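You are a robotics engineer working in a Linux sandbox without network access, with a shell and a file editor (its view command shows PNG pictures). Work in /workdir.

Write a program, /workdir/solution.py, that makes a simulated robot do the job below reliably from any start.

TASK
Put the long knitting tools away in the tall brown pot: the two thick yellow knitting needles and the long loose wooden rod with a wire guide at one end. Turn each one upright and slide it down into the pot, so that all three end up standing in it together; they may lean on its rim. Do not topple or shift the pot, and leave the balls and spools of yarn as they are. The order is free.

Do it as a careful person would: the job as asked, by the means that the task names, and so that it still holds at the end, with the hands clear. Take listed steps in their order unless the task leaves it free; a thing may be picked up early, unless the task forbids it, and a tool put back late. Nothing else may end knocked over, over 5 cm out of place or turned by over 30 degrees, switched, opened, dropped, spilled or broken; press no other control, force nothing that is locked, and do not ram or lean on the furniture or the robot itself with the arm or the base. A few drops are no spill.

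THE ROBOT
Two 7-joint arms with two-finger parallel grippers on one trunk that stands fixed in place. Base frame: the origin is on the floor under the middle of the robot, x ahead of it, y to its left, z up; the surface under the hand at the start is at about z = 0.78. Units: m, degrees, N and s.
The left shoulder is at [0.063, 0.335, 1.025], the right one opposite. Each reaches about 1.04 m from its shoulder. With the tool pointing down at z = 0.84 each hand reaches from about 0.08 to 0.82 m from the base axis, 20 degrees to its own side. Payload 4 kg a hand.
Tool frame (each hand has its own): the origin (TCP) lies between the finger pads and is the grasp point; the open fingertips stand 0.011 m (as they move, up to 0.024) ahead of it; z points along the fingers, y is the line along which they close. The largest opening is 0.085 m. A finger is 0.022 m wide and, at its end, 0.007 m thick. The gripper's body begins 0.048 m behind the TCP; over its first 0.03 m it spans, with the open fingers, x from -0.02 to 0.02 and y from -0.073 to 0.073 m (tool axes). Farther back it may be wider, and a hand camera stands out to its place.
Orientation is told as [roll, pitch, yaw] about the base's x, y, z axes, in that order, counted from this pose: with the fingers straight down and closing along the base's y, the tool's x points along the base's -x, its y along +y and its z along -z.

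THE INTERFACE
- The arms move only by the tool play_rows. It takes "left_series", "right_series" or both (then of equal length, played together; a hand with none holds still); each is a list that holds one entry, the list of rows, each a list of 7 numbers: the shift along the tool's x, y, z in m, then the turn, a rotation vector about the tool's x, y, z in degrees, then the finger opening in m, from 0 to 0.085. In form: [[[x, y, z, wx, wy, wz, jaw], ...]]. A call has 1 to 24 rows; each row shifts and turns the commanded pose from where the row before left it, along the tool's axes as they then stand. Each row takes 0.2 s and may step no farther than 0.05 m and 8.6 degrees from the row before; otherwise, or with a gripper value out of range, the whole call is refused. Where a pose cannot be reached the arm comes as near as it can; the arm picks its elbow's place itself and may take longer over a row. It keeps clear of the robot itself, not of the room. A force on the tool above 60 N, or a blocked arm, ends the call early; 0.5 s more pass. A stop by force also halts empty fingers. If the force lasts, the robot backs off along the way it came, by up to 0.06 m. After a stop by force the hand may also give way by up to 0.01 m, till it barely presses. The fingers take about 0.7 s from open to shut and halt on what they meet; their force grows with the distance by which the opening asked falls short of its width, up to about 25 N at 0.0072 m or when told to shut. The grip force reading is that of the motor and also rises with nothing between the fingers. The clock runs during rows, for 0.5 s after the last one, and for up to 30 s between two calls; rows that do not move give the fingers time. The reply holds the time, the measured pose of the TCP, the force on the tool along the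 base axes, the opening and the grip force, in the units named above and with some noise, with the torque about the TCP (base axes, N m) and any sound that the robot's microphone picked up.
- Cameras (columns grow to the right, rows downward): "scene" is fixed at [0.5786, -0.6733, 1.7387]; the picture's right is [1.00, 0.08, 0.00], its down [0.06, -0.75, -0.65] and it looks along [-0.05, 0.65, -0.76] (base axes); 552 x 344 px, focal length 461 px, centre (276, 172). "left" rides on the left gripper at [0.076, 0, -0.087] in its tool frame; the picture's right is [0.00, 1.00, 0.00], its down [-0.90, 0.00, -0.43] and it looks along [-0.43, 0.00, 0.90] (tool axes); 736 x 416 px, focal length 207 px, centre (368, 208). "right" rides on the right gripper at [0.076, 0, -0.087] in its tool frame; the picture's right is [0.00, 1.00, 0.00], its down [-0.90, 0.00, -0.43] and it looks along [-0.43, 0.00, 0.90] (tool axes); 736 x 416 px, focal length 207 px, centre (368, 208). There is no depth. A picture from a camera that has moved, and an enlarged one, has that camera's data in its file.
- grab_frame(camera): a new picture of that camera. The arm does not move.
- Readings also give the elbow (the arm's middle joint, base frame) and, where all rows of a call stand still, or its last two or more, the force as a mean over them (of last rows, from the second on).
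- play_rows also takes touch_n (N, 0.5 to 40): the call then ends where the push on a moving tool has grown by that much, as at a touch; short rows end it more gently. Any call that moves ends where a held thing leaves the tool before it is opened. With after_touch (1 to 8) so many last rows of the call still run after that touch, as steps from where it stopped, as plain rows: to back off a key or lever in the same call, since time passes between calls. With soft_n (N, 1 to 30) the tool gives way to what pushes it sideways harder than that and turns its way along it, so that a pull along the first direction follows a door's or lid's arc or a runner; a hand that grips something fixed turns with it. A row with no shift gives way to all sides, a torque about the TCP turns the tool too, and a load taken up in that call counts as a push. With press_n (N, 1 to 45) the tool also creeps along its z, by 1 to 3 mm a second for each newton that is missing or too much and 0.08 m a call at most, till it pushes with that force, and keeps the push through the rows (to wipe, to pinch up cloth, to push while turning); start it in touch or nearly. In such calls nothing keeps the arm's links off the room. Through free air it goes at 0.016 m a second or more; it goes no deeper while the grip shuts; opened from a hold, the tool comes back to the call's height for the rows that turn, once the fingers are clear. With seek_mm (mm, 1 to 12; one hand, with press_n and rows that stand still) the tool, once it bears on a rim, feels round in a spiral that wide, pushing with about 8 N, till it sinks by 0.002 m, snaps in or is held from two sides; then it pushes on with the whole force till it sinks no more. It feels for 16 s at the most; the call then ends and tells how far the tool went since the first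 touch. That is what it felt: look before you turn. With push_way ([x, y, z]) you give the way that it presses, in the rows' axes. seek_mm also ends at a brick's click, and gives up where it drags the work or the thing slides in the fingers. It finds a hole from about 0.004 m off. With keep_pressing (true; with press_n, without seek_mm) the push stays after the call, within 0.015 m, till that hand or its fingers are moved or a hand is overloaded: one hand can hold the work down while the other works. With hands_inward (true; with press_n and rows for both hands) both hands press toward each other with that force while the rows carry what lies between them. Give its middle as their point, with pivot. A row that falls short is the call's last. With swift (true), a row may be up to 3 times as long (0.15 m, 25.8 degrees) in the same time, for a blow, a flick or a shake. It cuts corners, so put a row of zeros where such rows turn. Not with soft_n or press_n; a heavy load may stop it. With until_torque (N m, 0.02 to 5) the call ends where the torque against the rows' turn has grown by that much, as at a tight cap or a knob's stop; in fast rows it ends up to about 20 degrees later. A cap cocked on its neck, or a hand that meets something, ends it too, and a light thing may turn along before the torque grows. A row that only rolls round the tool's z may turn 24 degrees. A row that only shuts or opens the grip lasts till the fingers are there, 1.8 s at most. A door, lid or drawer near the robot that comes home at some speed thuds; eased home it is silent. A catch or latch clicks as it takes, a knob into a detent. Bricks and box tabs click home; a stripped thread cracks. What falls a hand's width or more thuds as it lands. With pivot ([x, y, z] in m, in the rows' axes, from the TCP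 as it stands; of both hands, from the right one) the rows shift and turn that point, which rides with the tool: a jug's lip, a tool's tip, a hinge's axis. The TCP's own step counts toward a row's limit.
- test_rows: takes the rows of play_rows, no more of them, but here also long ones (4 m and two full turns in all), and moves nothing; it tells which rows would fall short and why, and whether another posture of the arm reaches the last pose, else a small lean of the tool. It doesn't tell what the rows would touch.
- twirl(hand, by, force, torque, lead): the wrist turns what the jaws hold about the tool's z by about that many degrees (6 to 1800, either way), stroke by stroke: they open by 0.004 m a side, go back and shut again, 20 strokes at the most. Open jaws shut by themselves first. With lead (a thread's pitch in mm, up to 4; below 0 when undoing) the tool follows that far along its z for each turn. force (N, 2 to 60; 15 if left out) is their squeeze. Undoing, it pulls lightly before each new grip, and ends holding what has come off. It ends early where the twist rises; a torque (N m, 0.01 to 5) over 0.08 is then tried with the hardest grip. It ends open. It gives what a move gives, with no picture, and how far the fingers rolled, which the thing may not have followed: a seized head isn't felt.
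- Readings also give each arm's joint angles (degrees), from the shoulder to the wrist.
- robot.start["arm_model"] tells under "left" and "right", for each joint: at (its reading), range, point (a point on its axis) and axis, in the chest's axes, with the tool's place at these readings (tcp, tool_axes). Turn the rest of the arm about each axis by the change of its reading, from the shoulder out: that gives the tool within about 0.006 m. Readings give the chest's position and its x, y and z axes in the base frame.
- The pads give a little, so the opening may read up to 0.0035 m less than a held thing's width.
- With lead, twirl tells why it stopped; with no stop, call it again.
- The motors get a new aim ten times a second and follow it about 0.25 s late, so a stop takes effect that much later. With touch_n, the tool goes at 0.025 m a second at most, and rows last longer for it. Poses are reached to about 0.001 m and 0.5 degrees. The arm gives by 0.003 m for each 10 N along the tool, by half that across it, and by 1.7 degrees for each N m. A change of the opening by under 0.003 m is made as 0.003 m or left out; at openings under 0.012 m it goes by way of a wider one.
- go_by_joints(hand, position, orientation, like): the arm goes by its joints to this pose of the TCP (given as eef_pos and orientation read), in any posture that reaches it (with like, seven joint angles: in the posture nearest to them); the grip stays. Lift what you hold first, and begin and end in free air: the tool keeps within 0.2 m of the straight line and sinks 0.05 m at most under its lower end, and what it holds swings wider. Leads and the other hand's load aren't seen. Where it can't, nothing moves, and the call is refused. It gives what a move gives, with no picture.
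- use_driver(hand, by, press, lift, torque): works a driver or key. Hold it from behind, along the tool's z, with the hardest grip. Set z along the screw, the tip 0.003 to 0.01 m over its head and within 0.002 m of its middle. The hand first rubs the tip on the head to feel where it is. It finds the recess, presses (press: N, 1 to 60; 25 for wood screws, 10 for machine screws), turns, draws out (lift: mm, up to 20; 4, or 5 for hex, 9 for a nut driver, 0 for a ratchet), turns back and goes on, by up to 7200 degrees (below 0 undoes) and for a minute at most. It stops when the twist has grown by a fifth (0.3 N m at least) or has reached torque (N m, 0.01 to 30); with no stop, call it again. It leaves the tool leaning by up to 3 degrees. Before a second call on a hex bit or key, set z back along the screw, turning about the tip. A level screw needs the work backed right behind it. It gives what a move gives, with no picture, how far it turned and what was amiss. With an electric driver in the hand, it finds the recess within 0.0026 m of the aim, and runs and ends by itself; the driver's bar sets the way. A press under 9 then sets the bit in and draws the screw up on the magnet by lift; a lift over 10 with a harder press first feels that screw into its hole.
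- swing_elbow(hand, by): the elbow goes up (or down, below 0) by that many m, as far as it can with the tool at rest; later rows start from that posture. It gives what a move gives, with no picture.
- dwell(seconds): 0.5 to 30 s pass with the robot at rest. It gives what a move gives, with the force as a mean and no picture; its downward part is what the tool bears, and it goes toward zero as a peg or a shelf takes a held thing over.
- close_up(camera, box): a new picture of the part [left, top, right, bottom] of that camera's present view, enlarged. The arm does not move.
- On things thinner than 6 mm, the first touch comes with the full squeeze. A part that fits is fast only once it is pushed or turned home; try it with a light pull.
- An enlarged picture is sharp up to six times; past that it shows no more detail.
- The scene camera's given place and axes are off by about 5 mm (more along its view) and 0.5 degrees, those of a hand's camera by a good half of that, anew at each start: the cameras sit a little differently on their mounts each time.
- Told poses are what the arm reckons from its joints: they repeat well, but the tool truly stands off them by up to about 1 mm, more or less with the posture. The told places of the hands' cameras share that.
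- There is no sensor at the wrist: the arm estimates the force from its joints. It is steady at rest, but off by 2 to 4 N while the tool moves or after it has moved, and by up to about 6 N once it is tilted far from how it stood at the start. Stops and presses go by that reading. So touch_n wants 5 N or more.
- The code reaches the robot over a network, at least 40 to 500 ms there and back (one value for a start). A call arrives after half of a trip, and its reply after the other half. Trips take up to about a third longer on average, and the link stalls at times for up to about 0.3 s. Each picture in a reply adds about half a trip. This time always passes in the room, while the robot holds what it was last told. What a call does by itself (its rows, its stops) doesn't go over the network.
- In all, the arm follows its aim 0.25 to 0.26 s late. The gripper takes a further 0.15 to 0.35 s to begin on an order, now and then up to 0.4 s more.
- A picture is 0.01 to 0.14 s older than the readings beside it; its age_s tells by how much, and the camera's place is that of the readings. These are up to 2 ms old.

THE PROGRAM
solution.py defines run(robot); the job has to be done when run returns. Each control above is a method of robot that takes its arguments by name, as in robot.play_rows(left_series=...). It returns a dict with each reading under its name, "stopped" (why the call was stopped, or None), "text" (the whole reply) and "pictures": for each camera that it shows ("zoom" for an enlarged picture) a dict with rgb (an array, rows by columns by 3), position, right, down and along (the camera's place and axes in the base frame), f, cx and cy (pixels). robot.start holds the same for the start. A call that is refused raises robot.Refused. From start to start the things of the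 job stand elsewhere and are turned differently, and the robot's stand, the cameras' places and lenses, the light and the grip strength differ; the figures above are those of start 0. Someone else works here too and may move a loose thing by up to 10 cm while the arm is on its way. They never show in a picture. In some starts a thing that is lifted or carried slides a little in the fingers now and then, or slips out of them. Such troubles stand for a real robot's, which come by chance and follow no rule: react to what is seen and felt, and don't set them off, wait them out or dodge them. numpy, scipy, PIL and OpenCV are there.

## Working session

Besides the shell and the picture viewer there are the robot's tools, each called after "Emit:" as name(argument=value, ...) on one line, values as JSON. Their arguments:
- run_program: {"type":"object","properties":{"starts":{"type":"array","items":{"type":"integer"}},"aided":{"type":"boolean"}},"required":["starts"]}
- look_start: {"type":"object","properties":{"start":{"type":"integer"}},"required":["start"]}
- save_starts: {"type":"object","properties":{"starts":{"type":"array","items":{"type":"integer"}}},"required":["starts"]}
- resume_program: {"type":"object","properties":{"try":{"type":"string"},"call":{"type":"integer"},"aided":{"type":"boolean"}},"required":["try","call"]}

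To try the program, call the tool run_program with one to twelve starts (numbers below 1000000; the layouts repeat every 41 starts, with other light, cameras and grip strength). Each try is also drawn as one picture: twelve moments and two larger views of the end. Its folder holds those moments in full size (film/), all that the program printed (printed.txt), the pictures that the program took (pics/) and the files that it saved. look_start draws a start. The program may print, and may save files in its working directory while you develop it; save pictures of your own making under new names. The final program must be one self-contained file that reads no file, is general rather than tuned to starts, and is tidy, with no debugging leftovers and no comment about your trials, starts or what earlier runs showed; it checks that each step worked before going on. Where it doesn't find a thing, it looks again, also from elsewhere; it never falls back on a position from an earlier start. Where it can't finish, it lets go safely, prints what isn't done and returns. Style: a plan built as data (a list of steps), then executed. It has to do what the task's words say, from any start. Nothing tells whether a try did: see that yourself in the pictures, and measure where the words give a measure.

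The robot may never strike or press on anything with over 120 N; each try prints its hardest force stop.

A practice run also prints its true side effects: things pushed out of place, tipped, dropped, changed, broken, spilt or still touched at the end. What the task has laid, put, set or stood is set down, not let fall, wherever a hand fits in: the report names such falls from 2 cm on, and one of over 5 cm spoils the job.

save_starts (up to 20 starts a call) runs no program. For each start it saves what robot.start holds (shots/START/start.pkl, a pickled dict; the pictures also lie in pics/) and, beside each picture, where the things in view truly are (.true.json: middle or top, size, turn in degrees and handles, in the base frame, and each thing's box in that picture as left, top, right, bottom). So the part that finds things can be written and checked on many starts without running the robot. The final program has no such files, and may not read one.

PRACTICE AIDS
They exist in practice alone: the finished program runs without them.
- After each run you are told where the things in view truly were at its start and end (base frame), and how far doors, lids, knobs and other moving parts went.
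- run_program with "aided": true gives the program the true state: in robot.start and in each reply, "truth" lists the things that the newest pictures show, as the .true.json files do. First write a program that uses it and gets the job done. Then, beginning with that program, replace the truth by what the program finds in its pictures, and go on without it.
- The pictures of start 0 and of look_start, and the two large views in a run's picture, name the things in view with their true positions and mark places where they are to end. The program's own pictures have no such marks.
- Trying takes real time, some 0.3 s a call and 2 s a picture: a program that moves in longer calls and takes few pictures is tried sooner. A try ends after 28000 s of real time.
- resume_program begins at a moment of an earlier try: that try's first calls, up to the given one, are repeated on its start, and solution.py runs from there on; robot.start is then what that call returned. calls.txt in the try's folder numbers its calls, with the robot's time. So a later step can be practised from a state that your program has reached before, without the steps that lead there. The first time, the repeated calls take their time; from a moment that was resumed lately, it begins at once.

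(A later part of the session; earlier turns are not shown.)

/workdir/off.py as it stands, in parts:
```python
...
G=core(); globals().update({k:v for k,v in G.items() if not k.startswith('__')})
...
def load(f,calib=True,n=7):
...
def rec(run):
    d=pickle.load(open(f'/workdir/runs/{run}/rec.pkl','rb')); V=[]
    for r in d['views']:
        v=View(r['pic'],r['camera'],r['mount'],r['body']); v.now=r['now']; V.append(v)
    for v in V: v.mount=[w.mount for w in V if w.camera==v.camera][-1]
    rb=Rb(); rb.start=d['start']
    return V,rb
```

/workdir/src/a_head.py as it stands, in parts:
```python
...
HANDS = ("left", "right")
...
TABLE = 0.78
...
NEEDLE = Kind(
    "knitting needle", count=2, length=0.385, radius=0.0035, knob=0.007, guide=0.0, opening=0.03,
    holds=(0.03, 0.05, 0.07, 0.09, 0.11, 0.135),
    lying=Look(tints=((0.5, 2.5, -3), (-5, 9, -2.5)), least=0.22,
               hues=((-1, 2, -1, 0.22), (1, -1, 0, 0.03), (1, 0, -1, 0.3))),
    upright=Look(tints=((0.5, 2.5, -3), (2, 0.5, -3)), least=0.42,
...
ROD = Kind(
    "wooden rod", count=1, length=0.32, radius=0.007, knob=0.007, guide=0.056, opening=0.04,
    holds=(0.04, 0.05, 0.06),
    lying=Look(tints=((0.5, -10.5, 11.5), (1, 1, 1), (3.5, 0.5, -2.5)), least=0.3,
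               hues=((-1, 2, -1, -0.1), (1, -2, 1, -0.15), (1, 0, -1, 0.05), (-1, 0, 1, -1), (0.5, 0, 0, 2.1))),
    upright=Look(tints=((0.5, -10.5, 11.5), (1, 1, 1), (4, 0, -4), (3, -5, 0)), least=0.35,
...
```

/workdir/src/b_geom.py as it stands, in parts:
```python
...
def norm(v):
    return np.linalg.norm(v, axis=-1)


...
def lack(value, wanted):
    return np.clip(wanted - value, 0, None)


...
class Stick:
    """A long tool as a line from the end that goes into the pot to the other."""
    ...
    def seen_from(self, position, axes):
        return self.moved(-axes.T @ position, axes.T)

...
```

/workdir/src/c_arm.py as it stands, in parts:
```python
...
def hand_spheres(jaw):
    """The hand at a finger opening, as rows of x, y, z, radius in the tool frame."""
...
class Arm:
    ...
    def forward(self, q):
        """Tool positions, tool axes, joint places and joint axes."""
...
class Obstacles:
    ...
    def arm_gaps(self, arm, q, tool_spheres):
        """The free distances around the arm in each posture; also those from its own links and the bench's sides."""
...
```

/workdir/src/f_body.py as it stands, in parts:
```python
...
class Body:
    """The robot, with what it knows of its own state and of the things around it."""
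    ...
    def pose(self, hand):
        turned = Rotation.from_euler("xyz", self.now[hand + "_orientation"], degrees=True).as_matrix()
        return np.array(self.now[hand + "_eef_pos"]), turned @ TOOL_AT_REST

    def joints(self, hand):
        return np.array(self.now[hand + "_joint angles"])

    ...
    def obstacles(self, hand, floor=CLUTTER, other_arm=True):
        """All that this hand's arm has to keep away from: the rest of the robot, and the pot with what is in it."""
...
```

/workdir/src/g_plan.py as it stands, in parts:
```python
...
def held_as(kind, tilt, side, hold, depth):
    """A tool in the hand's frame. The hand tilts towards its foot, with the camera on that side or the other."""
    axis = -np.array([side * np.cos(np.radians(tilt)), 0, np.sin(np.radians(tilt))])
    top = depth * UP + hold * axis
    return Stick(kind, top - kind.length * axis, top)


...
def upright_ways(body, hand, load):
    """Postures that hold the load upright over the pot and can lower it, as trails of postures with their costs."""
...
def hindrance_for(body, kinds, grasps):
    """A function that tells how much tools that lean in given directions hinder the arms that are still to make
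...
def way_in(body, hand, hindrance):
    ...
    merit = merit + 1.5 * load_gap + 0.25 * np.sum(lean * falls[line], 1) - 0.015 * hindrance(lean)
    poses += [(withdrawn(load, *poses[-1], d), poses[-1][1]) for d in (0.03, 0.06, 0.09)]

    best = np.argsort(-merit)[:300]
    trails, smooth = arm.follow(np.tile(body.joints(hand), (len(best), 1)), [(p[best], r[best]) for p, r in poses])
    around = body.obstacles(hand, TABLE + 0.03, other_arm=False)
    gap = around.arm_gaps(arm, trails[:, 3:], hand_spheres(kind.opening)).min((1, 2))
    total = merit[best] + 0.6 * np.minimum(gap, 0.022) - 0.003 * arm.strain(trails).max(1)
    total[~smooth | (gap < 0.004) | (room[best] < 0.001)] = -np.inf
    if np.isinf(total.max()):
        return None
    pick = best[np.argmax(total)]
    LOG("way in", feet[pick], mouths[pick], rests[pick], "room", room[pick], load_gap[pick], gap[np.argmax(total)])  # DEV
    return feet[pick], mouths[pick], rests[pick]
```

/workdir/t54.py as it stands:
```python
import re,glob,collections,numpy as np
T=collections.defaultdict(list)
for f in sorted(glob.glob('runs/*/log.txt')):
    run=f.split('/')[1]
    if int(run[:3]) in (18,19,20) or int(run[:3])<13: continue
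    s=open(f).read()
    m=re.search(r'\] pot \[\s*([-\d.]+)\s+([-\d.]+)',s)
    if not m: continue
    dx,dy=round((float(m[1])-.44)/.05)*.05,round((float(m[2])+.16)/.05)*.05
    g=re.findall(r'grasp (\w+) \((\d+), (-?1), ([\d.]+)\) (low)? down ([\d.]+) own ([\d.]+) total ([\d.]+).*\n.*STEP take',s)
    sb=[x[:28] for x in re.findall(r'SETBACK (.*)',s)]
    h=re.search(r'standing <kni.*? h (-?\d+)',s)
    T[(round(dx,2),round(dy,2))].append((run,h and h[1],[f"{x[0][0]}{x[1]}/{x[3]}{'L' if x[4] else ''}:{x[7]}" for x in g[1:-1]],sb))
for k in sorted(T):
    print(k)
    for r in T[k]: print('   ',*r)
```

Emit:
run_program(starts=[216,257,224,265,215,194,165,123,145,235])

```text
start 216: the program ran to its end; ended at 371 s after 210 calls; force stops 0; side effects: none; picture: runs/024_start216/film.png
truly, at the start (base frame, m): thick knitting needle middle [0.964, 0.118, 0.862], turned 137.0 degrees; needle pot middle [0.54, -0.06, 0.88], turned -90.0 degrees; thick knitting needle middle [0.937, 0.097, 0.844], turned -48.0 degrees; thread-guide mast middle [0.426, 0.184, 0.785], turned -65.0 degrees
truly, at the end (base frame, m): thick knitting needle middle [0.571, -0.072, 0.975], turned -108.0 degrees; needle pot middle [0.54, -0.06, 0.88], turned -90.0 degrees; thick knitting needle middle [0.532, -0.093, 0.975], turned 75.0 degrees; thread-guide mast middle [0.516, -0.054, 0.936], turned 10.0 degrees
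truly, parts that move: kitchen scale tare button slides from 0 (shut) to 2 (open) mm: -0 at the start, -0 to -0 on the way, -0 at the end
All three tools stand in the pot.

start 257: the program ran to its end; ended at 354 s after 195 calls; force stops 0; side effects: none; picture: runs/024_start257/film.png
truly, at the start (base frame, m): thick knitting needle middle [0.964, 0.118, 0.862], turned 137.0 degrees; needle pot middle [0.54, -0.06, 0.88], turned -90.0 degrees; thick knitting needle middle [0.937, 0.097, 0.844], turned -48.0 degrees; thread-guide mast middle [0.426, 0.184, 0.785], turned -65.0 degrees
truly, at the end (base frame, m): thick knitting needle middle [0.575, -0.068, 0.978], turned -114.0 degrees; needle pot middle [0.54, -0.06, 0.88], turned -90.0 degrees; thick knitting needle middle [0.505, -0.068, 0.98], turned 109.0 degrees; thread-guide mast middle [0.533, -0.041, 0.94], turned 4.0 degrees
truly, parts that move: kitchen scale tare button slides from 0 (shut) to 2 (open) mm: -0 at the start, -0 to -0 on the way, -0 at the end
All three tools stand in the pot.

start 224: the program ran to its end; ended at 355 s after 193 calls; force stops 0; side effects: none; picture: runs/024_start224/film.png
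truly, at the start (base frame, m): thick knitting needle middle [0.964, 0.068, 0.862], turned 137.0 degrees; needle pot middle [0.54, -0.11, 0.88], turned -90.0 degrees; thick knitting needle middle [0.937, 0.047, 0.844], turned -48.0 degrees; thread-guide mast middle [0.426, 0.134, 0.785], turned -65.0 degrees
truly, at the end (base frame, m): thick knitting needle middle [0.575, -0.114, 0.978], turned -115.0 degrees; needle pot middle [0.54, -0.11, 0.88], turned -90.0 degrees; thick knitting needle middle [0.508, -0.123, 0.977], turned 102.0 degrees; thread-guide mast middle [0.533, -0.094, 0.938], turned 20.0 degrees
truly, parts that move: kitchen scale tare button slides from 0 (shut) to 2 (open) mm: -0 at the start, -0 to -0 on the way, -0 at the end; lever of the button press turns from 0 (shut) to 62 (open) degrees: -0 at the start, -0 to -0 on the way, -0 at the end
All three tools stand in the pot.

start 265: the program ran to its end; ended at 334 s after 192 calls; force stops 0; side effects: none; picture: runs/024_start265/film.png
truly, at the start (base frame, m): thick knitting needle middle [0.964, 0.068, 0.862], turned 137.0 degrees; needle pot middle [0.54, -0.11, 0.88], turned -90.0 degrees; thick knitting needle middle [0.937, 0.047, 0.844], turned -48.0 degrees; thread-guide mast middle [0.426, 0.134, 0.785], turned -65.0 degrees
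truly, at the end (base frame, m): thick knitting needle middle [0.575, -0.114, 0.979], turned -112.0 degrees; needle pot middle [0.54, -0.11, 0.88], turned -90.0 degrees; thick knitting needle middle [0.505, -0.118, 0.978], turned 85.0 degrees; thread-guide mast middle [0.532, -0.095, 0.939], turned 30.0 degrees
truly, parts that move: kitchen scale tare button slides from 0 (shut) to 2 (open) mm: -0 at the start, -0 to -0 on the way, -0 at the end; lever of the button press turns from 0 (shut) to 62 (open) degrees: -0 at the start, -0 to -0 on the way, -0 at the end
All three tools stand in the pot.

start 215: the program ran to its end; ended at 380 s after 194 calls; force stops 0; side effects: none; picture: runs/024_start215/film.png
truly, at the start (base frame, m): thick knitting needle middle [0.914, -0.082, 0.862], turned 137.0 degrees; needle pot middle [0.49, -0.26, 0.88], turned -90.0 degrees; thick knitting needle middle [0.887, -0.103, 0.844], turned -48.0 degrees; thread-guide mast middle [0.376, -0.016, 0.785], turned -65.0 degrees; ball of ladder ribbon middle [0.663, 0.004, 0.833], turned 75.0 degrees
truly, at the end (base frame, m): thick knitting needle middle [0.497, -0.294, 0.98], turned -143.0 degrees; needle pot middle [0.49, -0.26, 0.88], turned -90.0 degrees; thick knitting needle middle [0.516, -0.281, 0.974], turned 52.0 degrees; thread-guide mast middle [0.463, -0.258, 0.938], turned 25.0 degrees; lever of the button press middle [0.593, 0.632, 1.087], turned to -0.0 degrees (shut 0.0, open 62.0); ram of the button press middle [0.65, 0.655, 0.961], slid to 0.0 (shut 0.0, open 0.048)
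truly, parts that move: row key of the counter slides from 0 (shut) to 2 (open) mm: -0 at the start, -0 to -0 on the way, -0 at the end; zero key of the counter slides from 0 (shut) to 2 (open) mm: -0 at the start, -0 to -0 on the way, -0 at the end; ram of the button press slides from 0 (shut) to 48 (open) mm: 0 at the start, 0 to 0 on the way, 0 at the end; kitchen scale tare button slides from 0 (shut) to 2 (open) mm: -0 at the start, -0 to -0 on the way, -0 at the end; lever of the button press turns from 0 (shut) to 62 (open) degrees: -0 at the start, -0 to -0 on the way, -0 at the end
All three tools stand in the pot.

start 194: the program ran to its end; ended at 385 s after 200 calls; force stops 0; side effects: none; picture: runs/024_start194/film.png
truly, at the start (base frame, m): thick knitting needle middle [0.914, -0.082, 0.862], turned 137.0 degrees; needle pot middle [0.49, -0.26, 0.88], turned -90.0 degrees; thick knitting needle middle [0.887, -0.103, 0.844], turned -48.0 degrees; thread-guide mast middle [0.376, -0.016, 0.785], turned -65.0 degrees; ball of ladder ribbon middle [0.663, 0.004, 0.833], turned 75.0 degrees
truly, at the end (base frame, m): thick knitting needle middle [0.522, -0.271, 0.975], turned -128.0 degrees; needle pot middle [0.49, -0.26, 0.88], turned -90.0 degrees; thick knitting needle middle [0.49, -0.294, 0.975], turned 63.0 degrees; thread-guide mast middle [0.467, -0.246, 0.938], turned 4.0 degrees; lever of the button press middle [0.593, 0.632, 1.087], turned to -0.0 degrees (shut 0.0, open 62.0); ram of the button press middle [0.65, 0.655, 0.961], slid to 0.0 (shut 0.0, open 0.048)
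truly, parts that move: row key of the counter slides from 0 (shut) to 2 (open) mm: -0 at the start, -0 to -0 on the way, -0 at the end; zero key of the counter slides from 0 (shut) to 2 (open) mm: -0 at the start, -0 to -0 on the way, -0 at the end; lever of the button press turns from 0 (shut) to 62 (open) degrees: -0 at the start, -0 to -0 on the way, -0 at the end; ram of the button press slides from 0 (shut) to 48 (open) mm: 0 at the start, 0 to 0 on the way, 0 at the end; kitchen scale tare button slides from 0 (shut) to 2 (open) mm: -0 at the start, -0 to -0 on the way, -0 at the end
REFUSED left [ 44.8845  -3.9527 -12.8021  96.1737 -30.9956  24.4807  92.1268] [ 38.569  -30.3053  -8.3041 107.9473 -69.0911 -24.9386  98.2536]
All three tools stand in the pot.

start 165: the program ran to its end; ended at 337 s after 195 calls; force stops 0; side effects: none; picture: runs/024_start165/film.png
truly, at the start (base frame, m): thick knitting needle middle [0.914, 0.018, 0.862], turned 137.0 degrees; needle pot middle [0.49, -0.16, 0.88], turned -90.0 degrees; thick knitting needle middle [0.887, -0.003, 0.844], turned -48.0 degrees; thread-guide mast middle [0.376, 0.084, 0.785], turned -65.0 degrees
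truly, at the end (base frame, m): thick knitting needle middle [0.523, -0.166, 0.974], turned -117.0 degrees; needle pot middle [0.49, -0.16, 0.88], turned -90.0 degrees; thick knitting needle middle [0.481, -0.192, 0.975], turned 45.0 degrees; thread-guide mast middle [0.469, -0.145, 0.938], turned 7.0 degrees
truly, parts that move: kitchen scale tare button slides from 0 (shut) to 2 (open) mm: -0 at the start, -0 to -0 on the way, -0 at the end; lever of the button press turns from 0 (shut) to 62 (open) degrees: -0 at the start, -0 to -0 on the way, -0 at the end
All three tools stand in the pot.

start 123: the program ran to its end; ended at 533 s after 265 calls; force stops 0; side effects: none; picture: runs/024_start123/film.png
truly, at the start (base frame, m): thick knitting needle middle [0.864, 0.018, 0.862], turned 137.0 degrees; needle pot middle [0.44, -0.16, 0.88], turned -90.0 degrees; thick knitting needle middle [0.837, -0.003, 0.844], turned -48.0 degrees; thread-guide mast middle [0.326, 0.084, 0.785], turned -65.0 degrees; ball of ladder ribbon middle [0.613, 0.104, 0.833], turned 75.0 degrees
truly, at the end (base frame, m): thick knitting needle middle [0.472, -0.173, 0.978], turned -112.0 degrees; needle pot middle [0.44, -0.16, 0.88], turned -90.0 degrees; thick knitting needle middle [0.455, -0.19, 0.974], turned 44.0 degrees; thread-guide mast middle [0.413, -0.151, 0.937], turned -12.0 degrees; lever of the button press middle [0.543, 0.732, 1.087], turned to -0.0 degrees (shut 0.0, open 62.0)
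truly, parts that move: kitchen scale tare button slides from 0 (shut) to 2 (open) mm: -0 at the start, -0 to -0 on the way, -0 at the end; lever of the button press turns from 0 (shut) to 62 (open) degrees: -0 at the start, -0 to -0 on the way, -0 at the end
Setback: no way into the pot was found.
All three tools stand in the pot.

start 145: the program ran to its end; ended at 350 s after 195 calls; force stops 0; side effects: none; picture: runs/024_start145/film.png
truly, at the start (base frame, m): thick knitting needle middle [0.864, -0.082, 0.862], turned 137.0 degrees; needle pot middle [0.44, -0.26, 0.88], turned -90.0 degrees; thick knitting needle middle [0.837, -0.103, 0.844], turned -48.0 degrees; thread-guide mast middle [0.326, -0.016, 0.785], turned -65.0 degrees
truly, at the end (base frame, m): thick knitting needle middle [0.475, -0.261, 0.979], turned -140.0 degrees; needle pot middle [0.44, -0.26, 0.88], turned -90.0 degrees; thick knitting needle middle [0.424, -0.293, 0.979], turned 49.0 degrees; thread-guide mast middle [0.412, -0.255, 0.938], turned 7.0 degrees; lever of the button press middle [0.543, 0.632, 1.087], turned to -0.0 degrees (shut 0.0, open 62.0); ram of the button press middle [0.6, 0.655, 0.961], slid to 0.0 (shut 0.0, open 0.048)
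truly, parts that move: lever of the button press turns from 0 (shut) to 62 (open) degrees: -0 at the start, -0 to -0 on the way, -0 at the end; row key of the counter slides from 0 (shut) to 2 (open) mm: -0 at the start, -0 to -0 on the way, -0 at the end; ram of the button press slides from 0 (shut) to 48 (open) mm: 0 at the start, 0 to 0 on the way, 0 at the end; kitchen scale tare button slides from 0 (shut) to 2 (open) mm: -0 at the start, -0 to -0 on the way, -0 at the end
All three tools stand in the pot.

start 235: the program ran to its end; ended at 385 s after 200 calls; force stops 0; side effects: none; picture: runs/024_start235/film.png
truly, at the start (base frame, m): thick knitting needle middle [0.914, -0.082, 0.862], turned 137.0 degrees; needle pot middle [0.49, -0.26, 0.88], turned -90.0 degrees; thick knitting needle middle [0.887, -0.103, 0.844], turned -48.0 degrees; thread-guide mast middle [0.376, -0.016, 0.785], turned -65.0 degrees
truly, at the end (base frame, m): thick knitting needle middle [0.526, -0.26, 0.981], turned -141.0 degrees; needle pot middle [0.49, -0.26, 0.88], turned -90.0 degrees; thick knitting needle middle [0.489, -0.294, 0.975], turned 56.0 degrees; thread-guide mast middle [0.471, -0.243, 0.944], turned 70.0 degrees; lever of the button press middle [0.593, 0.632, 1.087], turned to -0.0 degrees (shut 0.0, open 62.0); ram of the button press middle [0.65, 0.655, 0.961], slid to 0.0 (shut 0.0, open 0.048)
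truly, parts that move: row key of the counter slides from 0 (shut) to 2 (open) mm: -0 at the start, -0 to -0 on the way, -0 at the end; zero key of the counter slides from 0 (shut) to 2 (open) mm: -0 at the start, -0 to -0 on the way, -0 at the end; lever of the button press turns from 0 (shut) to 62 (open) degrees: -0 at the start, -0 to -0 on the way, -0 at the end; ram of the button press slides from 0 (shut) to 48 (open) mm: 0 at the start, 0 to 0 on the way, 0 at the end; kitchen scale tare button slides from 0 (shut) to 2 (open) mm: -0 at the start, -0 to -0 on the way, -0 at the end
REFUSED left [ 48.7087  -4.5224  -7.0946  96.2364 -33.3846  24.4482  94.5846] [ 39.4174 -30.4448  -7.1892 108.0729 -69.8693 -25.2036  99.1693]
All three tools stand in the pot.
```

```bash
cd /workdir && cut -c1-260 runs/024_start123/log.txt | head -120; python3 t54.py | grep "^(\|024_" | cut -c1-220
```

```text
[2 cpu 0] pot score 2.073369647742116
[6 cpu 3] pot score 2.4475292214267994
[6 cpu 3] pot [ 0.441  -0.1601  0.    ]
[6 cpu 6] wooden rod guesses 152 excess [0.49 0.23 0.13 0.09]
[6 cpu 6] wooden rod guesses 152 excess [0.49 0.25 0.13]
[6 cpu 6] marks 0.02 1.0
[6 cpu 6] marks 0.0 0.01
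[6 cpu 6] marks 0.1 0.05
[6 cpu 6] marks 0.02 1.0
[6 cpu 9] knitting needle guesses 172 excess [0.61 0.45]
[6 cpu 9] marks 0.94 0.13
[6 cpu 9] marks 0.97 0.08
[6 cpu 9] lying <woo foot [0.475 0.143 0.789] top [0.183 0.009 0.788] h -155 el -0> <kni foot [1.001 0.158 0.868] top [ 0.732 -0.117  0.856] h -134 el -2> <kni foot [0.994 0.102 0.895] top [ 0.686 -0.104  0.795] h -146 el -15>
[6 cpu 9] STEP choose 22.3
[6 cpu 13] grasp right (35, 1, 0.05)  down 0.8 own 0.39 total 0.63 [ 10.8817  34.8068   8.545   83.0985 -44.6824  41.4318  69.4913]
[6 cpu 13] STEP look_closely 22.3
[9 cpu 15] knitting needle guesses 31 excess [0.6  0.53 0.02]
[9 cpu 15] knitting needle guesses 31 excess [0.6  0.53]
[9 cpu 15] marks 0.96 0.5
[9 cpu 15] marks 0.99 0.5
[9 cpu 15] close <kni foot [ 0.723 -0.127  0.854] top [0.991 0.147 0.866] h 46 el 2> <kni foot [0.982 0.093 0.893] top [ 0.674 -0.111  0.788] h -147 el -16>
[9 cpu 19] grasp right (35, 1, 0.05)  down 0.8 own 0.39 total 0.42 [  8.6927  33.5924   6.5936  85.5058 -44.4682  40.4853  71.0607]
[9 cpu 19] STEP take 59.5
[10 cpu 19] recheck 0.78 [0.0062 0.0066 0.0003] [0.0066 0.0061 0.0003]
[10 cpu 19] left 0.0004 [-0.0009 -0.0005  0.0006] 0.007201853184854172
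[10 cpu 19] width 0.0069
[10 cpu 19] STEP lift 70.8
[10 cpu 19] STEP carry 74.2
[10 cpu 20] STEP watch 81.7
[13 cpu 21] pot score 2.3927570689808237
[13 cpu 21] pot [ 0.4404 -0.1618  0.    ]
[13 cpu 21] knitting needle guesses 13 excess [0.48]
[13 cpu 21] held <kni foot [ 0.443 -0.159  1.035] top [ 0.439 -0.16   1.419] h -157 el 89> [ 0.0026 -0.      0.0006] [-0.0016 -0.      0.0006]
[13 cpu 21] STEP lower 97.2
[13 cpu 23] grasp left (0, 1, 0.05) low down 1.0 own 2.64 total 3.26 [ 61.9391  11.8611   1.5945 113.0879  -0.3113  55.052  -84.9072]
[13 cpu 25] grasp right (25, 1, 0.135)  down 0.6 own 1.98 total 2.99 [ -9.3038  54.4654  -8.0583  57.6121 -50.8415  67.3505  55.7495]
[13 cpu 25] way in [-0.018  0.006  0.785] [0.002 0.002 0.98 ] [ 0.0287 -0.0104  0.98  ] room 0.015026334038989727 0.005 0.08
[14 cpu 26] pot score 2.157282650034545
[14 cpu 26] pot [ 0.4405 -0.1619  0.    ]
[14 cpu 26] glance 0.9 [ 0.0001  0.0001 -0.003 ] [-0.0001  0.0001 -0.003 ]
[15 cpu 26] pot score 1.9564169114933183
[15 cpu 26] pot [ 0.4405 -0.1616  0.    ]
[15 cpu 26] glance 0.9 [-0.0007  0.     -0.0024] [-0.0003  0.0001 -0.0035]
[15 cpu 26] stopped right 118.5 stopped in row 7 (right hand): the force on the tool changed by as much as was asked; the commanded pose now lies on the row's line, as far along as t [0.0, 0.1, 1.8]
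[15 cpu 26] down [-0.0179  0.0083  0.8033]
[15 cpu 26] STEP let_go 118.5
[15 cpu 26] STEP confirm 127.3
[18 cpu 26] pot score 2.193310895562172
[18 cpu 26] pot [ 0.4405 -0.1616  0.    ]
[19 cpu 26] knitting needle guesses 25 excess [0.4]
[19 cpu 26] standing <kni foot [ 0.424 -0.157  0.803] top [ 0.524 -0.193  1.172] h -20 el 74> [1, 0]
[19 cpu 26] STEP choose 135.5
[19 cpu 29] grasp right (25, 1, 0.135)  down 0.6 own 1.98 total 3.31 [ -9.0575  52.847   -7.6484  55.5004 -50.2127  69.6877  52.6837]
[19 cpu 29] STEP look_closely 135.5
[22 cpu 31] knitting needle guesses 13 excess [0.68]
[22 cpu 31] marks 0.92 -0.04
[22 cpu 31] close <kni foot [ 0.685 -0.107  0.793] top [0.992 0.1   0.894] h 34 el 15>
[22 cpu 35] grasp right (25, 1, 0.135)  down 0.6 own 1.13 total 1.79 [ -8.4338  55.965   -8.0436  54.2946 -50.1907  67.9875  53.8064]
[22 cpu 35] STEP take 159.7
[23 cpu 35] recheck 0.88 [ 0.0001  0.     -0.    ] [ 0.0012 -0.0013 -0.0013]
[23 cpu 35] left 0.0014 [ 0.0008 -0.0017 -0.0003] 0.008286806068662837
[23 cpu 35] width 0.0069
[23 cpu 35] STEP lift 178.9
[23 cpu 35] STEP carry 182.8
[23 cpu 37] STEP watch 194.0
[26 cpu 38] pot score 2.2598008495642734
[26 cpu 38] pot [ 0.4406 -0.1615  0.    ]
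[26 cpu 38] knitting needle guesses 17 excess [0.44]
[26 cpu 38] held <kni foot [ 0.44  -0.162  1.023] top [ 0.437 -0.158  1.407] h 122 el 89> [-0.0008  0.0003 -0.0114] [-0.0035  0.0025 -0.0113]
[26 cpu 38] STEP lower 209.4
[26 cpu 40] grasp left (0, 1, 0.04) low down 1.0 own 2.67 total 3.83 [ 62.6374  11.8146   0.4473 113.16    -0.0231  55.0244 -86.893 ]
[26 cpu 41] way in [-0.01   0.022  0.785] [0.006 0.018 0.98 ] [ 0.0004 -0.006   0.98  ] room 0.008510570618117972 0.005 0.017184550964830164
[27 cpu 41] pot score 1.9196720621548593
[27 cpu 41] pot [ 0.4405 -0.1616  0.    ]
[27 cpu 41] glance 0.85 [ 0.0002 -0.0001 -0.    ] [ 0.0002 -0.0001 -0.    ]
[28 cpu 41] pot score 1.869832509488333
[28 cpu 41] pot [ 0.4406 -0.1615  0.    ]
[28 cpu 41] glance 0.86 [ 0.0011 -0.0004  0.0094] [ 0.0014 -0.0006  0.0084]
[28 cpu 41] stopped right 230.9 stopped in row 15 (right hand): the force on the tool changed by as much as was asked; the commanded pose now lies on the row's line, as far along as  [-0.5, -1.1, 2.4]
[28 cpu 41] down [-0.0099  0.0222  0.7809]
[28 cpu 41] STEP let_go 230.9
[28 cpu 41] STEP confirm 239.6
[31 cpu 41] pot score 2.118691144670759
[31 cpu 41] pot [ 0.4406 -0.1613  0.    ]
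[32 cpu 42] knitting needle guesses 50 excess [0.4  0.31]
[32 cpu 42] standing <kni foot [ 0.422 -0.137  0.8  ] top [ 0.492 -0.249  1.16 ] h -58 el 70> <kni foot [ 0.424 -0.158  0.803] top [ 0.525 -0.192  1.172] h -19 el 74> [2, 0]
[32 cpu 42] STEP choose 247.5
[32 cpu 44] grasp right (0, 1, 0.04) low down 1.0 own 2.67 total 3.81 [ 60.3157  17.5343  -6.9249 105.3482   2.5412  57.1914 -43.5866]
[32 cpu 44] STEP look_closely 247.5
[32 cpu 44] tight [0.0728 0.0167 0.0751 0.1616 0.414 ] [0.0413 0.076  0.076  0.2054 0.4408]
[35 cpu 45] wooden rod guesses 13 excess [0.56]
[35 cpu 45] marks 0.5 1.0
[35 cpu 46] marks 1.0 0.5
[35 cpu 46] close <woo foot [0.188 0.009 0.789] top [0.48  0.143 0.786] h 25 el -1>
[35 cpu 48] grasp right (0, 1, 0.04) low down 1.0 own 2.38 total 3.17 [ 57.8283  18.2811  -8.5785 103.4881   2.5501  59.0078 -42.2336]
[35 cpu 48] STEP take 270.5
[36 cpu 48] recheck 0.84 [ 0.0032  0.0002 -0.0001] [ 0.0026  0.0015 -0.    ]
[36 cpu 48] left -0.0001 [-0.0003  0.0005 -0.0081] 0.010432736551917145
[36 cpu 48] width 0.0127
[36 cpu 48] STEP lift 285.8
[36 cpu 48] STEP carry 290.3
[36 cpu 48] STEP watch 299.5
[39 cpu 49] pot score 2.4268026079450333
[39 cpu 49] pot [ 0.4406 -0.1613  0.    ]
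[39 cpu 49] wooden rod guesses 22 excess [0.51]
[39 cpu 50] held <woo foot [ 0.444 -0.164  1.035] top [ 0.447 -0.166  1.355] h -45 el 89> [ 0.0032 -0.0025 -0.0001] [ 0.0056 -0.0048 -0.0011]
[39 cpu 50] STEP lower 315.1
[39 cpu 50] SETBACK no way into the pot was found
[43 cpu 55] pot score 2.3724383223949195
[43 cpu 55] pot [ 0.4411 -0.1606  0.    ]
[43 cpu 56] wooden rod guesses 50 excess [0.42 0.24 0.14 0.09]
[43 cpu 56] wooden rod guesses 50 excess [0.42 0.24 0.14]
[43 cpu 56] marks 1.0 0.01
[43 cpu 56] marks 0.07 0.0
[43 cpu 56] marks 0.08 0.0
[43 cpu 56] marks 1.0 0.01
[46 cpu 58] knitting needle guesses 88 excess [0.39 0.35]
[46 cpu 58] standing <kni foot [ 0.426 -0.155  0.803] top [ 0.524 -0.191  1.172] h -20 el 74> <kni foot [ 0.424 -0.136  0.802] top [ 0.492 -0.25   1.163] h -59 el 70> [2, 0]
[46 cpu 58] lying <woo foot [0.476 0.141 0.791] top [0.184 0.008 0.789] h -156 el -0>
[46 cpu 58] STEP choose 398.1
(0.0, -0.1)
    024_start145 -1 ['r25/0.135:2.18'] []
(0.0, -0.05)
(0.0, 0.0)
    024_start123 -20 ['r25/0.135:1.79', 'r0/0.04L:3.17'] ['no way into the pot was foun']
(0.0, 0.05)
(0.05, -0.1)
    024_start194 -1 ['r35/0.135:2.67'] []
    024_start215 -77 ['r12/0.05:3.61'] []
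    024_start235 4 ['r35/0.135:2.86'] []
(0.05, -0.05)
(0.05, 0.0)
    024_start165 -1 ['r25/0.135:2.37'] []
(0.1, 0.05)
    024_start224 -18 ['r45/0.135:3.62'] []
    024_start265 -19 ['r45/0.135:3.32'] []
(0.1, 0.1)
    024_start216 -16 ['r45/0.135:3.26'] []
    024_start257 -20 ['r45/0.135:3.68'] []
```

View /workdir/runs/024_start123/film.png

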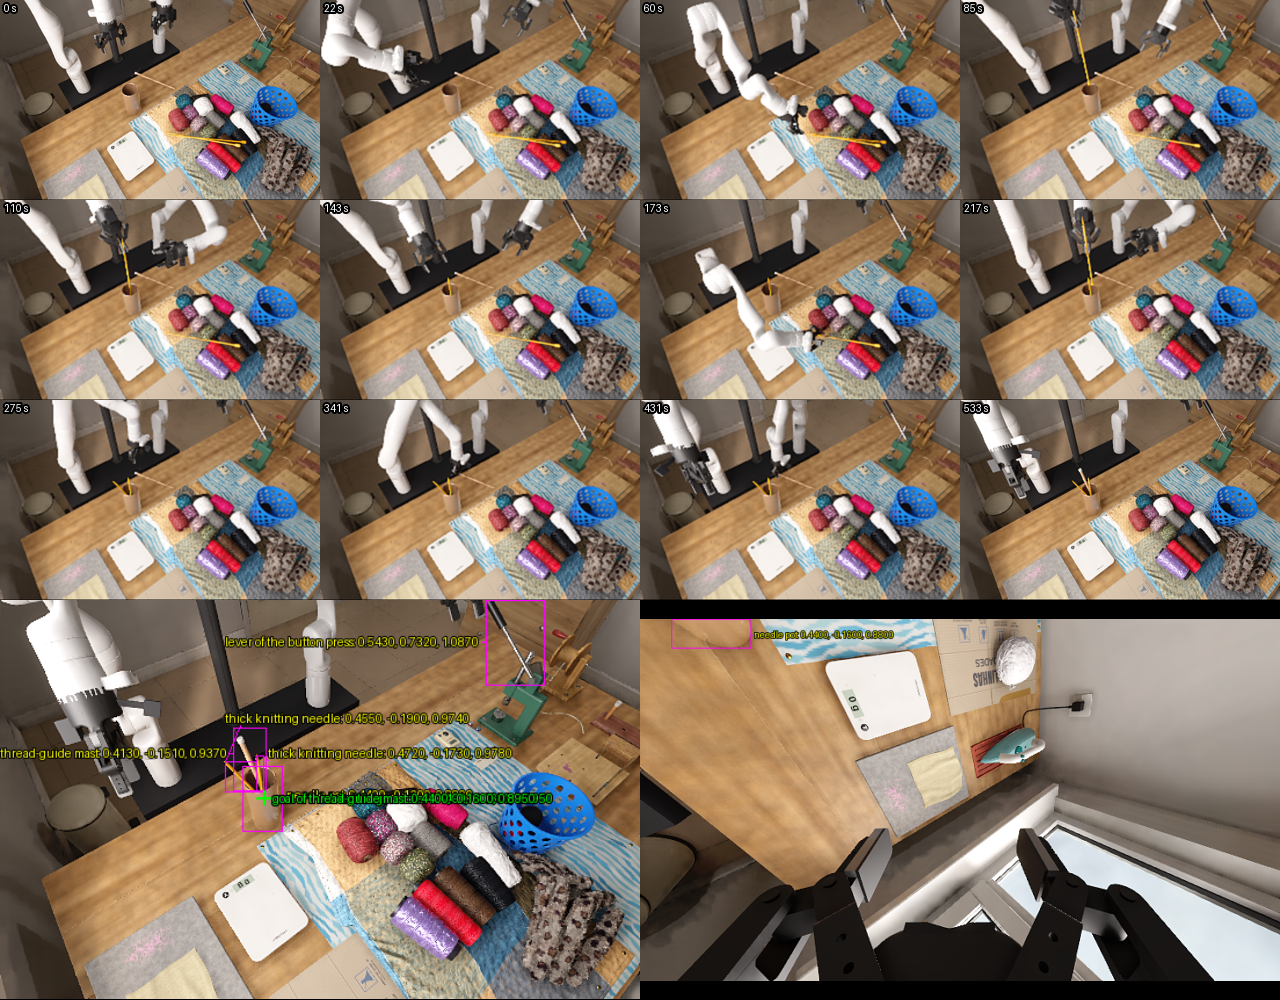

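```bash
cd /workdir && cat off.py | head -60; sed -n 120,170p runs/024_start123/log.txt | cut -c1-240
```

```text
import pickle,glob,time,numpy as np,os
np.set_printoptions(precision=3,suppress=True,linewidth=200)
def core(parts=('a_head','b_geom','c_arm','d_view','e_find','f_body','g_plan','h_job')):
    g={'__name__':'__main__','RECORD':lambda *a:0,'LOG':lambda *a:(print(*a) if os.environ.get('V') else None)}
    for p in parts:
        f=f'/workdir/src/{p}.py'
        if os.path.exists(f): exec(compile(open(f).read(),f,'exec'),g)
    return g
G=core(); globals().update({k:v for k,v in G.items() if not k.startswith('__')})
SETS=sorted(glob.glob('/workdir/runs/00[89]_*/data.pkl'))
def load(f,calib=True,n=7):
    d=pickle.load(open(f,'rb')); cal=Calibration(); V=[]
    for tag,cam,pic,body,truth in d['views']:
        v=View(pic,cam,cal.mounts[cam],body); v.tag=tag; V.append(v)
    c=f.replace('data.pkl','mount.pkl')
    if calib=='cache' and os.path.exists(c):
        for h,m in pickle.load(open(c,'rb')).items(): cal.mounts[h][:]=m
    elif calib:
        for v in V[:n]: cal.add(v)
        cal.solve(); pickle.dump(cal.mounts,open(c,'wb'))
    pot=np.array([x for x in d['truth'] if 'pot' in x['name']][0]['centre'])
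    return V,cal,pot-[.44,-.16,.88]

def truth_sticks(off):
    def mk(kind,c,h,sl):
        a=heading(h)*np.cos(np.radians(sl))+UP*np.sin(np.radians(sl)); c=np.array(c)+off
        f=c+a*(.201 if kind is NEEDLE else .15); return Stick(kind,f,f-a*kind.length)
    return mk(NEEDLE,(.864,.018,.862),46,1.6),mk(NEEDLE,(.837,-.003,.844),34.3,14.8),mk(ROD,(.332,.0765,.787),24.9,0)
def show(s,off=0):
    a=s.axis if s.axis[0]>0 else -s.axis
    return f"{s.middle-off} h={np.degrees(np.arctan2(a[1],a[0])):.1f} sl={np.degrees(np.arcsin(a[2])):.1f}"
class Rb:
    class Refused(Exception): pass
def rec(run):
    d=pickle.load(open(f'/workdir/runs/{run}/rec.pkl','rb')); V=[]
    for r in d['views']:
        v=View(r['pic'],r['camera'],r['mount'],r['body']); v.now=r['now']; V.append(v)
    for v in V: v.mount=[w.mount for w in V if w.camera==v.camera][-1]
    rb=Rb(); rb.start=d['start']
    return V,rb
[46 cpu 58] STEP choose 398.1
[46 cpu 59] grasp left (0, 1, 0.04) low down 1.0 own 2.66 total 3.77 [ 34.8941  14.8432 -33.6249 111.9341  10.1066  56.0491 -97.7607]
[46 cpu 59] STEP look_closely 398.1
[49 cpu 60] wooden rod guesses 15 excess [0.56]
[49 cpu 60] marks 0.5 1.0
[49 cpu 60] marks 1.0 0.5
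[49 cpu 60] close <woo foot [0.189 0.009 0.791] top [0.48  0.144 0.784] h 25 el -1>
[49 cpu 62] grasp left (0, 1, 0.04) low down 1.0 own 2.39 total 3.06 [ 34.7342  14.2168 -31.0433 111.378    7.8252  56.6292 -93.9776]
[49 cpu 62] STEP take 421.3
[50 cpu 62] recheck 0.85 [-0.0006  0.0012 -0.    ] [-0.0002  0.0004 -0.    ]
[50 cpu 62] left -0.0006 [-0.0005  0.0011 -0.0083] 0.010230122623734277
[50 cpu 62] width 0.0127
[50 cpu 62] STEP lift 433.2
[50 cpu 62] STEP carry 437.6
[50 cpu 62] STEP watch 445.6
[53 cpu 64] pot score 2.435489638863001
[53 cpu 64] pot [ 0.4408 -0.1629  0.    ]
[53 cpu 64] wooden rod guesses 18 excess [0.46]
[53 cpu 64] held <woo foot [ 0.44  -0.165  1.035] top [ 0.438 -0.171  1.355] h -102 el 89> [-0.0011 -0.0047 -0.0002] [-0.0024 -0.0104 -0.0014]
[53 cpu 64] STEP lower 467.5
[53 cpu 65] way in [0.018 0.018 0.785] [0.002 0.014 0.98 ] [-0.0117  0.0116  0.98  ] room 0.008269409626152267 0.004889691487020274 0.03359052686194177
[54 cpu 65] pot score 2.2035227966878344
[54 cpu 65] pot [ 0.4411 -0.1627  0.    ]
[54 cpu 65] glance 0.84 [-0.0003 -0.0005  0.0025] [-0.0002  0.0004  0.0035]
[55 cpu 65] pot score 2.0238977686282906
[55 cpu 65] pot [ 0.441  -0.1622  0.    ]
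[55 cpu 65] glance 0.81 [-0.0005 -0.0001  0.0055] [-0.0006 -0.0001  0.0065]
[55 cpu 65] stopped left 486.6 stopped in row 15 (left hand): the force on the tool changed by as much as was asked; the commanded pose now lies on the row's line, as far along as t [-3.4, -3.2, -2.6]
[55 cpu 65] down [0.0168 0.0148 0.7797]
[55 cpu 65] STEP let_go 486.6
[55 cpu 65] STEP confirm 495.6
[58 cpu 65] pot score 2.129958635325273
[58 cpu 65] pot [ 0.4403 -0.1628  0.    ]
[59 cpu 67] knitting needle guesses 129 excess [0.39 0.36]
[59 cpu 67] wooden rod guesses 22 excess [0.32]
[59 cpu 67] standing <kni foot [ 0.423 -0.157  0.794] top [ 0.523 -0.192  1.163] h -19 el 74> <kni foot [ 0.422 -0.134  0.797] top [ 0.489 -0.252  1.156] h -60 el 69> <woo foot [ 0.463 -0.14   0.802] top [ 0.364 -0.181  1.104] h -157 el 71>
[59 cpu 67] END 533.2
```

```bash
cd /workdir && cat > t67.py <<'E'
import off
from off import *
V,rb=rec('024_start123')
body=Body(rb); body.now=V[38].now; body.pot=np.array([0.4406,-0.1613,0]); hand='right'
S=lambda k,f,t:Stick(k,np.array(f),np.array(t))
body.standing=[S(NEEDLE,[0.422,-0.137,0.8],[0.492,-0.249,1.16]),S(NEEDLE,[0.424,-0.158,0.803],[0.525,-0.192,1.172])]
held=S(ROD,[0.444,-0.164,1.035],[0.447,-0.166,1.355]); body.load[hand]=held.seen_from(*body.pose(hand))
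print(body.pose(hand),body.joints(hand))
import re
src=open('src/g_plan.py').read().replace("    total[~smooth |","    print('smooth',smooth.mean(),'gap',np.percentile(gap,[0,50,100]),'room',np.percentile(room[best],[0,50,100]), around.arm_gaps(arm, trails[:, 3:], hand_spheres(kind.opening)).min(1).max(0))\n    total[~smooth |")
exec(src,off.G)
print(off.G['way_in'](body,hand,hindrance_for(body,[],[])))
tr,c=upright_ways(body,hand,body.load[hand])
o=np.argsort(c+norm(tr[:,0]-np.array([57.8,18.3,-8.6,103.5,2.6,59,-42]))/400)
arm=body.arms[hand]
for i in o[:14]:
    p,a,_,_=arm.forward(tr[i,0]); 
    gap=body.obstacles(hand, TABLE + 0.05, other_arm=False).arm_gaps(arm, tr[i], hand_spheres(0.04)).min(0)
    print(round(c[i],2),tr[i,0],a[0,:,2],gap)
E
python3 t67.py
```

```text
(array([ 0.433, -0.153,  1.316]), array([[ 0.   ,  0.708,  0.706],
       [ 0.   ,  0.706, -0.708],
       [-1.   ,  0.   ,  0.   ]])) [ 66.1  18.1  -3.4  92.2  82.1 113.1  67.8]
smooth 0.0 gap [-0.033  0.002  0.03 ] room [0.005 0.009 0.011] [0.08  0.03  0.066 0.169 0.44 ]
None
0.94 [ 69.304  18.391  -0.337  92.307  81.529 113.     67.538] [ 0.71  -0.705  0.01 ] [0.08  0.032 0.042 0.161 0.416]
0.96 [ 69.511  18.382  -0.056  92.315  81.473 113.     67.552] [ 0.709 -0.706  0.01 ] [0.08  0.031 0.042 0.161 0.416]
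```

```bash
cd /workdir && grep -h "^\[.*grasp" runs/02[34]_*/log.txt | awk '{print $5,$6,$7,$8,$9}' | sort | uniq -c | sort -rn | head -30; cat > t68.py <<'E'
import off,sys
from off import *
V,rb=rec('024_start123')
body=Body(rb); body.now=V[6].now
S=lambda k,f,t:Stick(k,np.array(f),np.array(t))
for d in [(0,0),(0.1,0.1),(0.1,0.05),(0.05,-0.1),(0,-0.1),(0,0.05)]:
    o=np.array([*d,0]); body.pot=np.array([0.4406,-0.1613,0])+o
    N=[S(NEEDLE,[0.422,-0.137,0.8]+o,[0.492,-0.249,1.16]+o),S(NEEDLE,[0.424,-0.158,0.803]+o,[0.525,-0.192,1.172]+o)]
    for kind,st,style in [(NEEDLE,[],(35,1,0.05)),(NEEDLE,N[1:],(25,1,0.135)),(NEEDLE,N[1:],(45,1,0.135)),(ROD,N,(0,1,0.04)),(ROD,N,(0,-1,0.04))]:
        body.standing=st; out=[]
        for hand in HANDS:
            tr,c=upright_ways(body,hand,held_as(kind,*style,0.013)); arm=body.arms[hand]
            if not len(c): out.append('none'); continue
            slack=np.minimum(tr-arm.low,arm.high-tr).min((1,2)); c2=c+0.25*lack(slack,12)
            out.append(f"{hand} n={len(c)} best {c.min():.2f} slack {slack[c.argmin()]:.0f} new {c2.min():.2f} slack {slack[c2.argmin()]:.0f}")
        print(d,kind.name[:3],style,' | '.join(out))
E
python3 t68.py
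```

```text
     27 right (25, 1, 0.135) down
     16 right (35, 1, 0.05) down
     15 left (0, 1, 0.04) low
     14 left (0, -1, 0.04) low
     12 right (35, 1, 0.03) down
     10 right (0, 1, 0.04) low
     10 right (0, -1, 0.05) low
      9 right (45, 1, 0.135) down
      9 right (35, 1, 0.135) down
      9 left (0, -1, 0.05) low
      7 right (45, 1, 0.03) down
      7 right (0, 1, 0.05) low
      7 left (0, 1, 0.05) low
      5 right (45, 1, 0.05) down
      5 right (25, 1, 0.05) low
      4 right (0, 1, 0.07) low
      3 right (0, 1, 0.03) low
      3 left (25, 1, 0.11) low
      3 left (12, -1, 0.05) low
      2 right (35, 1, 0.07) down
      2 right (12, 1, 0.135) down
      2 right (12, 1, 0.05) low
      2 right (0, 1, 0.135) down
      2 right (0, 1, 0.04) down
      2 right (0, -1, 0.04) low
      2 no grasp on the knitting
      2 left (25, 1, 0.135) low
      1 right (25, 1, 0.07) low
      1 right (12, 1, 0.05) down
      1 right (12, -1, 0.05) low
(0, 0) kni (35, 1, 0.05) left n=18 best 0.02 slack 36 new 0.02 slack 36 | right n=42 best 0.00 slack 24 new 0.00 slack 24
(0, 0) kni (25, 1, 0.135) left n=25 best 0.67 slack 11 new 0.74 slack 18 | right n=11 best 0.79 slack 8 new 0.80 slack 21
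(0, 0) kni (45, 1, 0.135) left n=27 best 0.16 slack 31 new 0.16 slack 31 | right n=33 best 0.14 slack 21 new 0.14 slack 21
(0, 0) woo (0, 1, 0.04) left n=21 best 0.58 slack 20 new 0.58 slack 20 | right n=1 best 0.80 slack 4 new 2.80 slack 4
(0, 0) woo (0, -1, 0.04) left n=20 best 0.55 slack 23 new 0.55 slack 23 | right n=1 best 0.80 slack 4 new 2.80 slack 4
(0.1, 0.1) kni (35, 1, 0.05) left n=23 best 0.01 slack 37 new 0.01 slack 37 | right n=28 best 0.00 slack 31 new 0.00 slack 31
(0.1, 0.1) kni (25, 1, 0.135) left n=29 best 0.11 slack 20 new 0.11 slack 20 | right n=15 best 0.07 slack 32 new 0.07 slack 32
(0.1, 0.1) kni (45, 1, 0.135) left n=28 best 0.13 slack 36 new 0.13 slack 36 | right n=23 best 0.12 slack 34 new 0.12 slack 34
(0.1, 0.1) woo (0, 1, 0.04) left n=27 best 0.32 slack 26 new 0.32 slack 26 | right n=5 best 0.12 slack 17 new 0.12 slack 17
(0.1, 0.1) woo (0, -1, 0.04) left n=26 best 0.35 slack 21 new 0.35 slack 21 | right n=9 best 0.12 slack 17 new 0.12 slack 17
(0.1, 0.05) kni (35, 1, 0.05) left n=18 best 0.01 slack 35 new 0.01 slack 35 | right n=31 best 0.00 slack 25 new 0.00 slack 25
(0.1, 0.05) kni (25, 1, 0.135) left n=31 best 0.08 slack 28 new 0.08 slack 28 | right n=20 best 0.08 slack 23 new 0.08 slack 23
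(0.1, 0.05) kni (45, 1, 0.135) left n=22 best 0.14 slack 40 new 0.14 slack 40 | right n=26 best 0.12 slack 33 new 0.12 slack 33
(0.1, 0.05) woo (0, 1, 0.04) left n=32 best 0.23 slack 20 new 0.23 slack 20 | right n=4 best 0.08 slack 19 new 0.08 slack 19
(0.1, 0.05) woo (0, -1, 0.04) left n=33 best 0.31 slack 27 new 0.31 slack 27 | right n=6 best 0.08 slack 19 new 0.08 slack 19
(0.05, -0.1) kni (35, 1, 0.05) left n=8 best 0.29 slack 16 new 0.29 slack 16 | right n=37 best 0.00 slack 25 new 0.00 slack 25
(0.05, -0.1) kni (25, 1, 0.135) left n=33 best 0.14 slack 38 new 0.14 slack 38 | right n=12 best 0.31 slack 23 new 0.31 slack 23
(0.05, -0.1) kni (45, 1, 0.135) left n=9 best 0.45 slack 19 new 0.45 slack 19 | right n=40 best 0.16 slack 23 new 0.16 slack 23
(0.05, -0.1) woo (0, 1, 0.04) left n=37 best 0.04 slack 30 new 0.04 slack 30 | right n=11 best 0.22 slack 16 new 0.22 slack 16
(0.05, -0.1) woo (0, -1, 0.04) left n=36 best 0.06 slack 21 new 0.06 slack 21 | right n=9 best 0.18 slack 18 new 0.18 slack 18
(0, -0.1) kni (35, 1, 0.05) left n=14 best 0.09 slack 21 new 0.09 slack 21 | right n=38 best 0.01 slack 23 new 0.01 slack 23
(0, -0.1) kni (25, 1, 0.135) left n=28 best 0.31 slack 23 new 0.31 slack 23 | right n=10 best 0.38 slack 18 new 0.38 slack 18
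(0, -0.1) kni (45, 1, 0.135) left n=14 best 0.25 slack 29 new 0.25 slack 29 | right n=30 best 0.20 slack 19 new 0.20 slack 19
(0, -0.1) woo (0, 1, 0.04) left n=26 best 0.30 slack 16 new 0.30 slack 16 | right n=4 best 0.46 slack 10 new 0.95 slack 10
(0, -0.1) woo (0, -1, 0.04) left n=27 best 0.28 slack 14 new 0.28 slack 14 | right n=3 best 0.51 slack 9 new 1.18 slack 9
(0, 0.05) kni (35, 1, 0.05) left n=22 best 0.01 slack 33 new 0.01 slack 33 | right n=37 best 0.01 slack 22 new 0.01 slack 22
(0, 0.05) kni (25, 1, 0.135) left n=29 best 0.56 slack 11 new 0.69 slack 12 | right n=9 best 0.76 slack 16 new 0.76 slack 16
(0, 0.05) kni (45, 1, 0.135) left n=28 best 0.17 slack 28 new 0.17 slack 28 | right n=32 best 0.11 slack 27 new 0.11 slack 27
(0, 0.05) woo (0, 1, 0.04) left n=18 best 0.59 slack 27 new 0.59 slack 27 | right n=2 best 1.36 slack 4 new 3.36 slack 4
(0, 0.05) woo (0, -1, 0.04) left n=17 best 0.55 slack 22 new 0.55 slack 22 | right n=2 best 1.36 slack 4 new 3.36 slack 4
```

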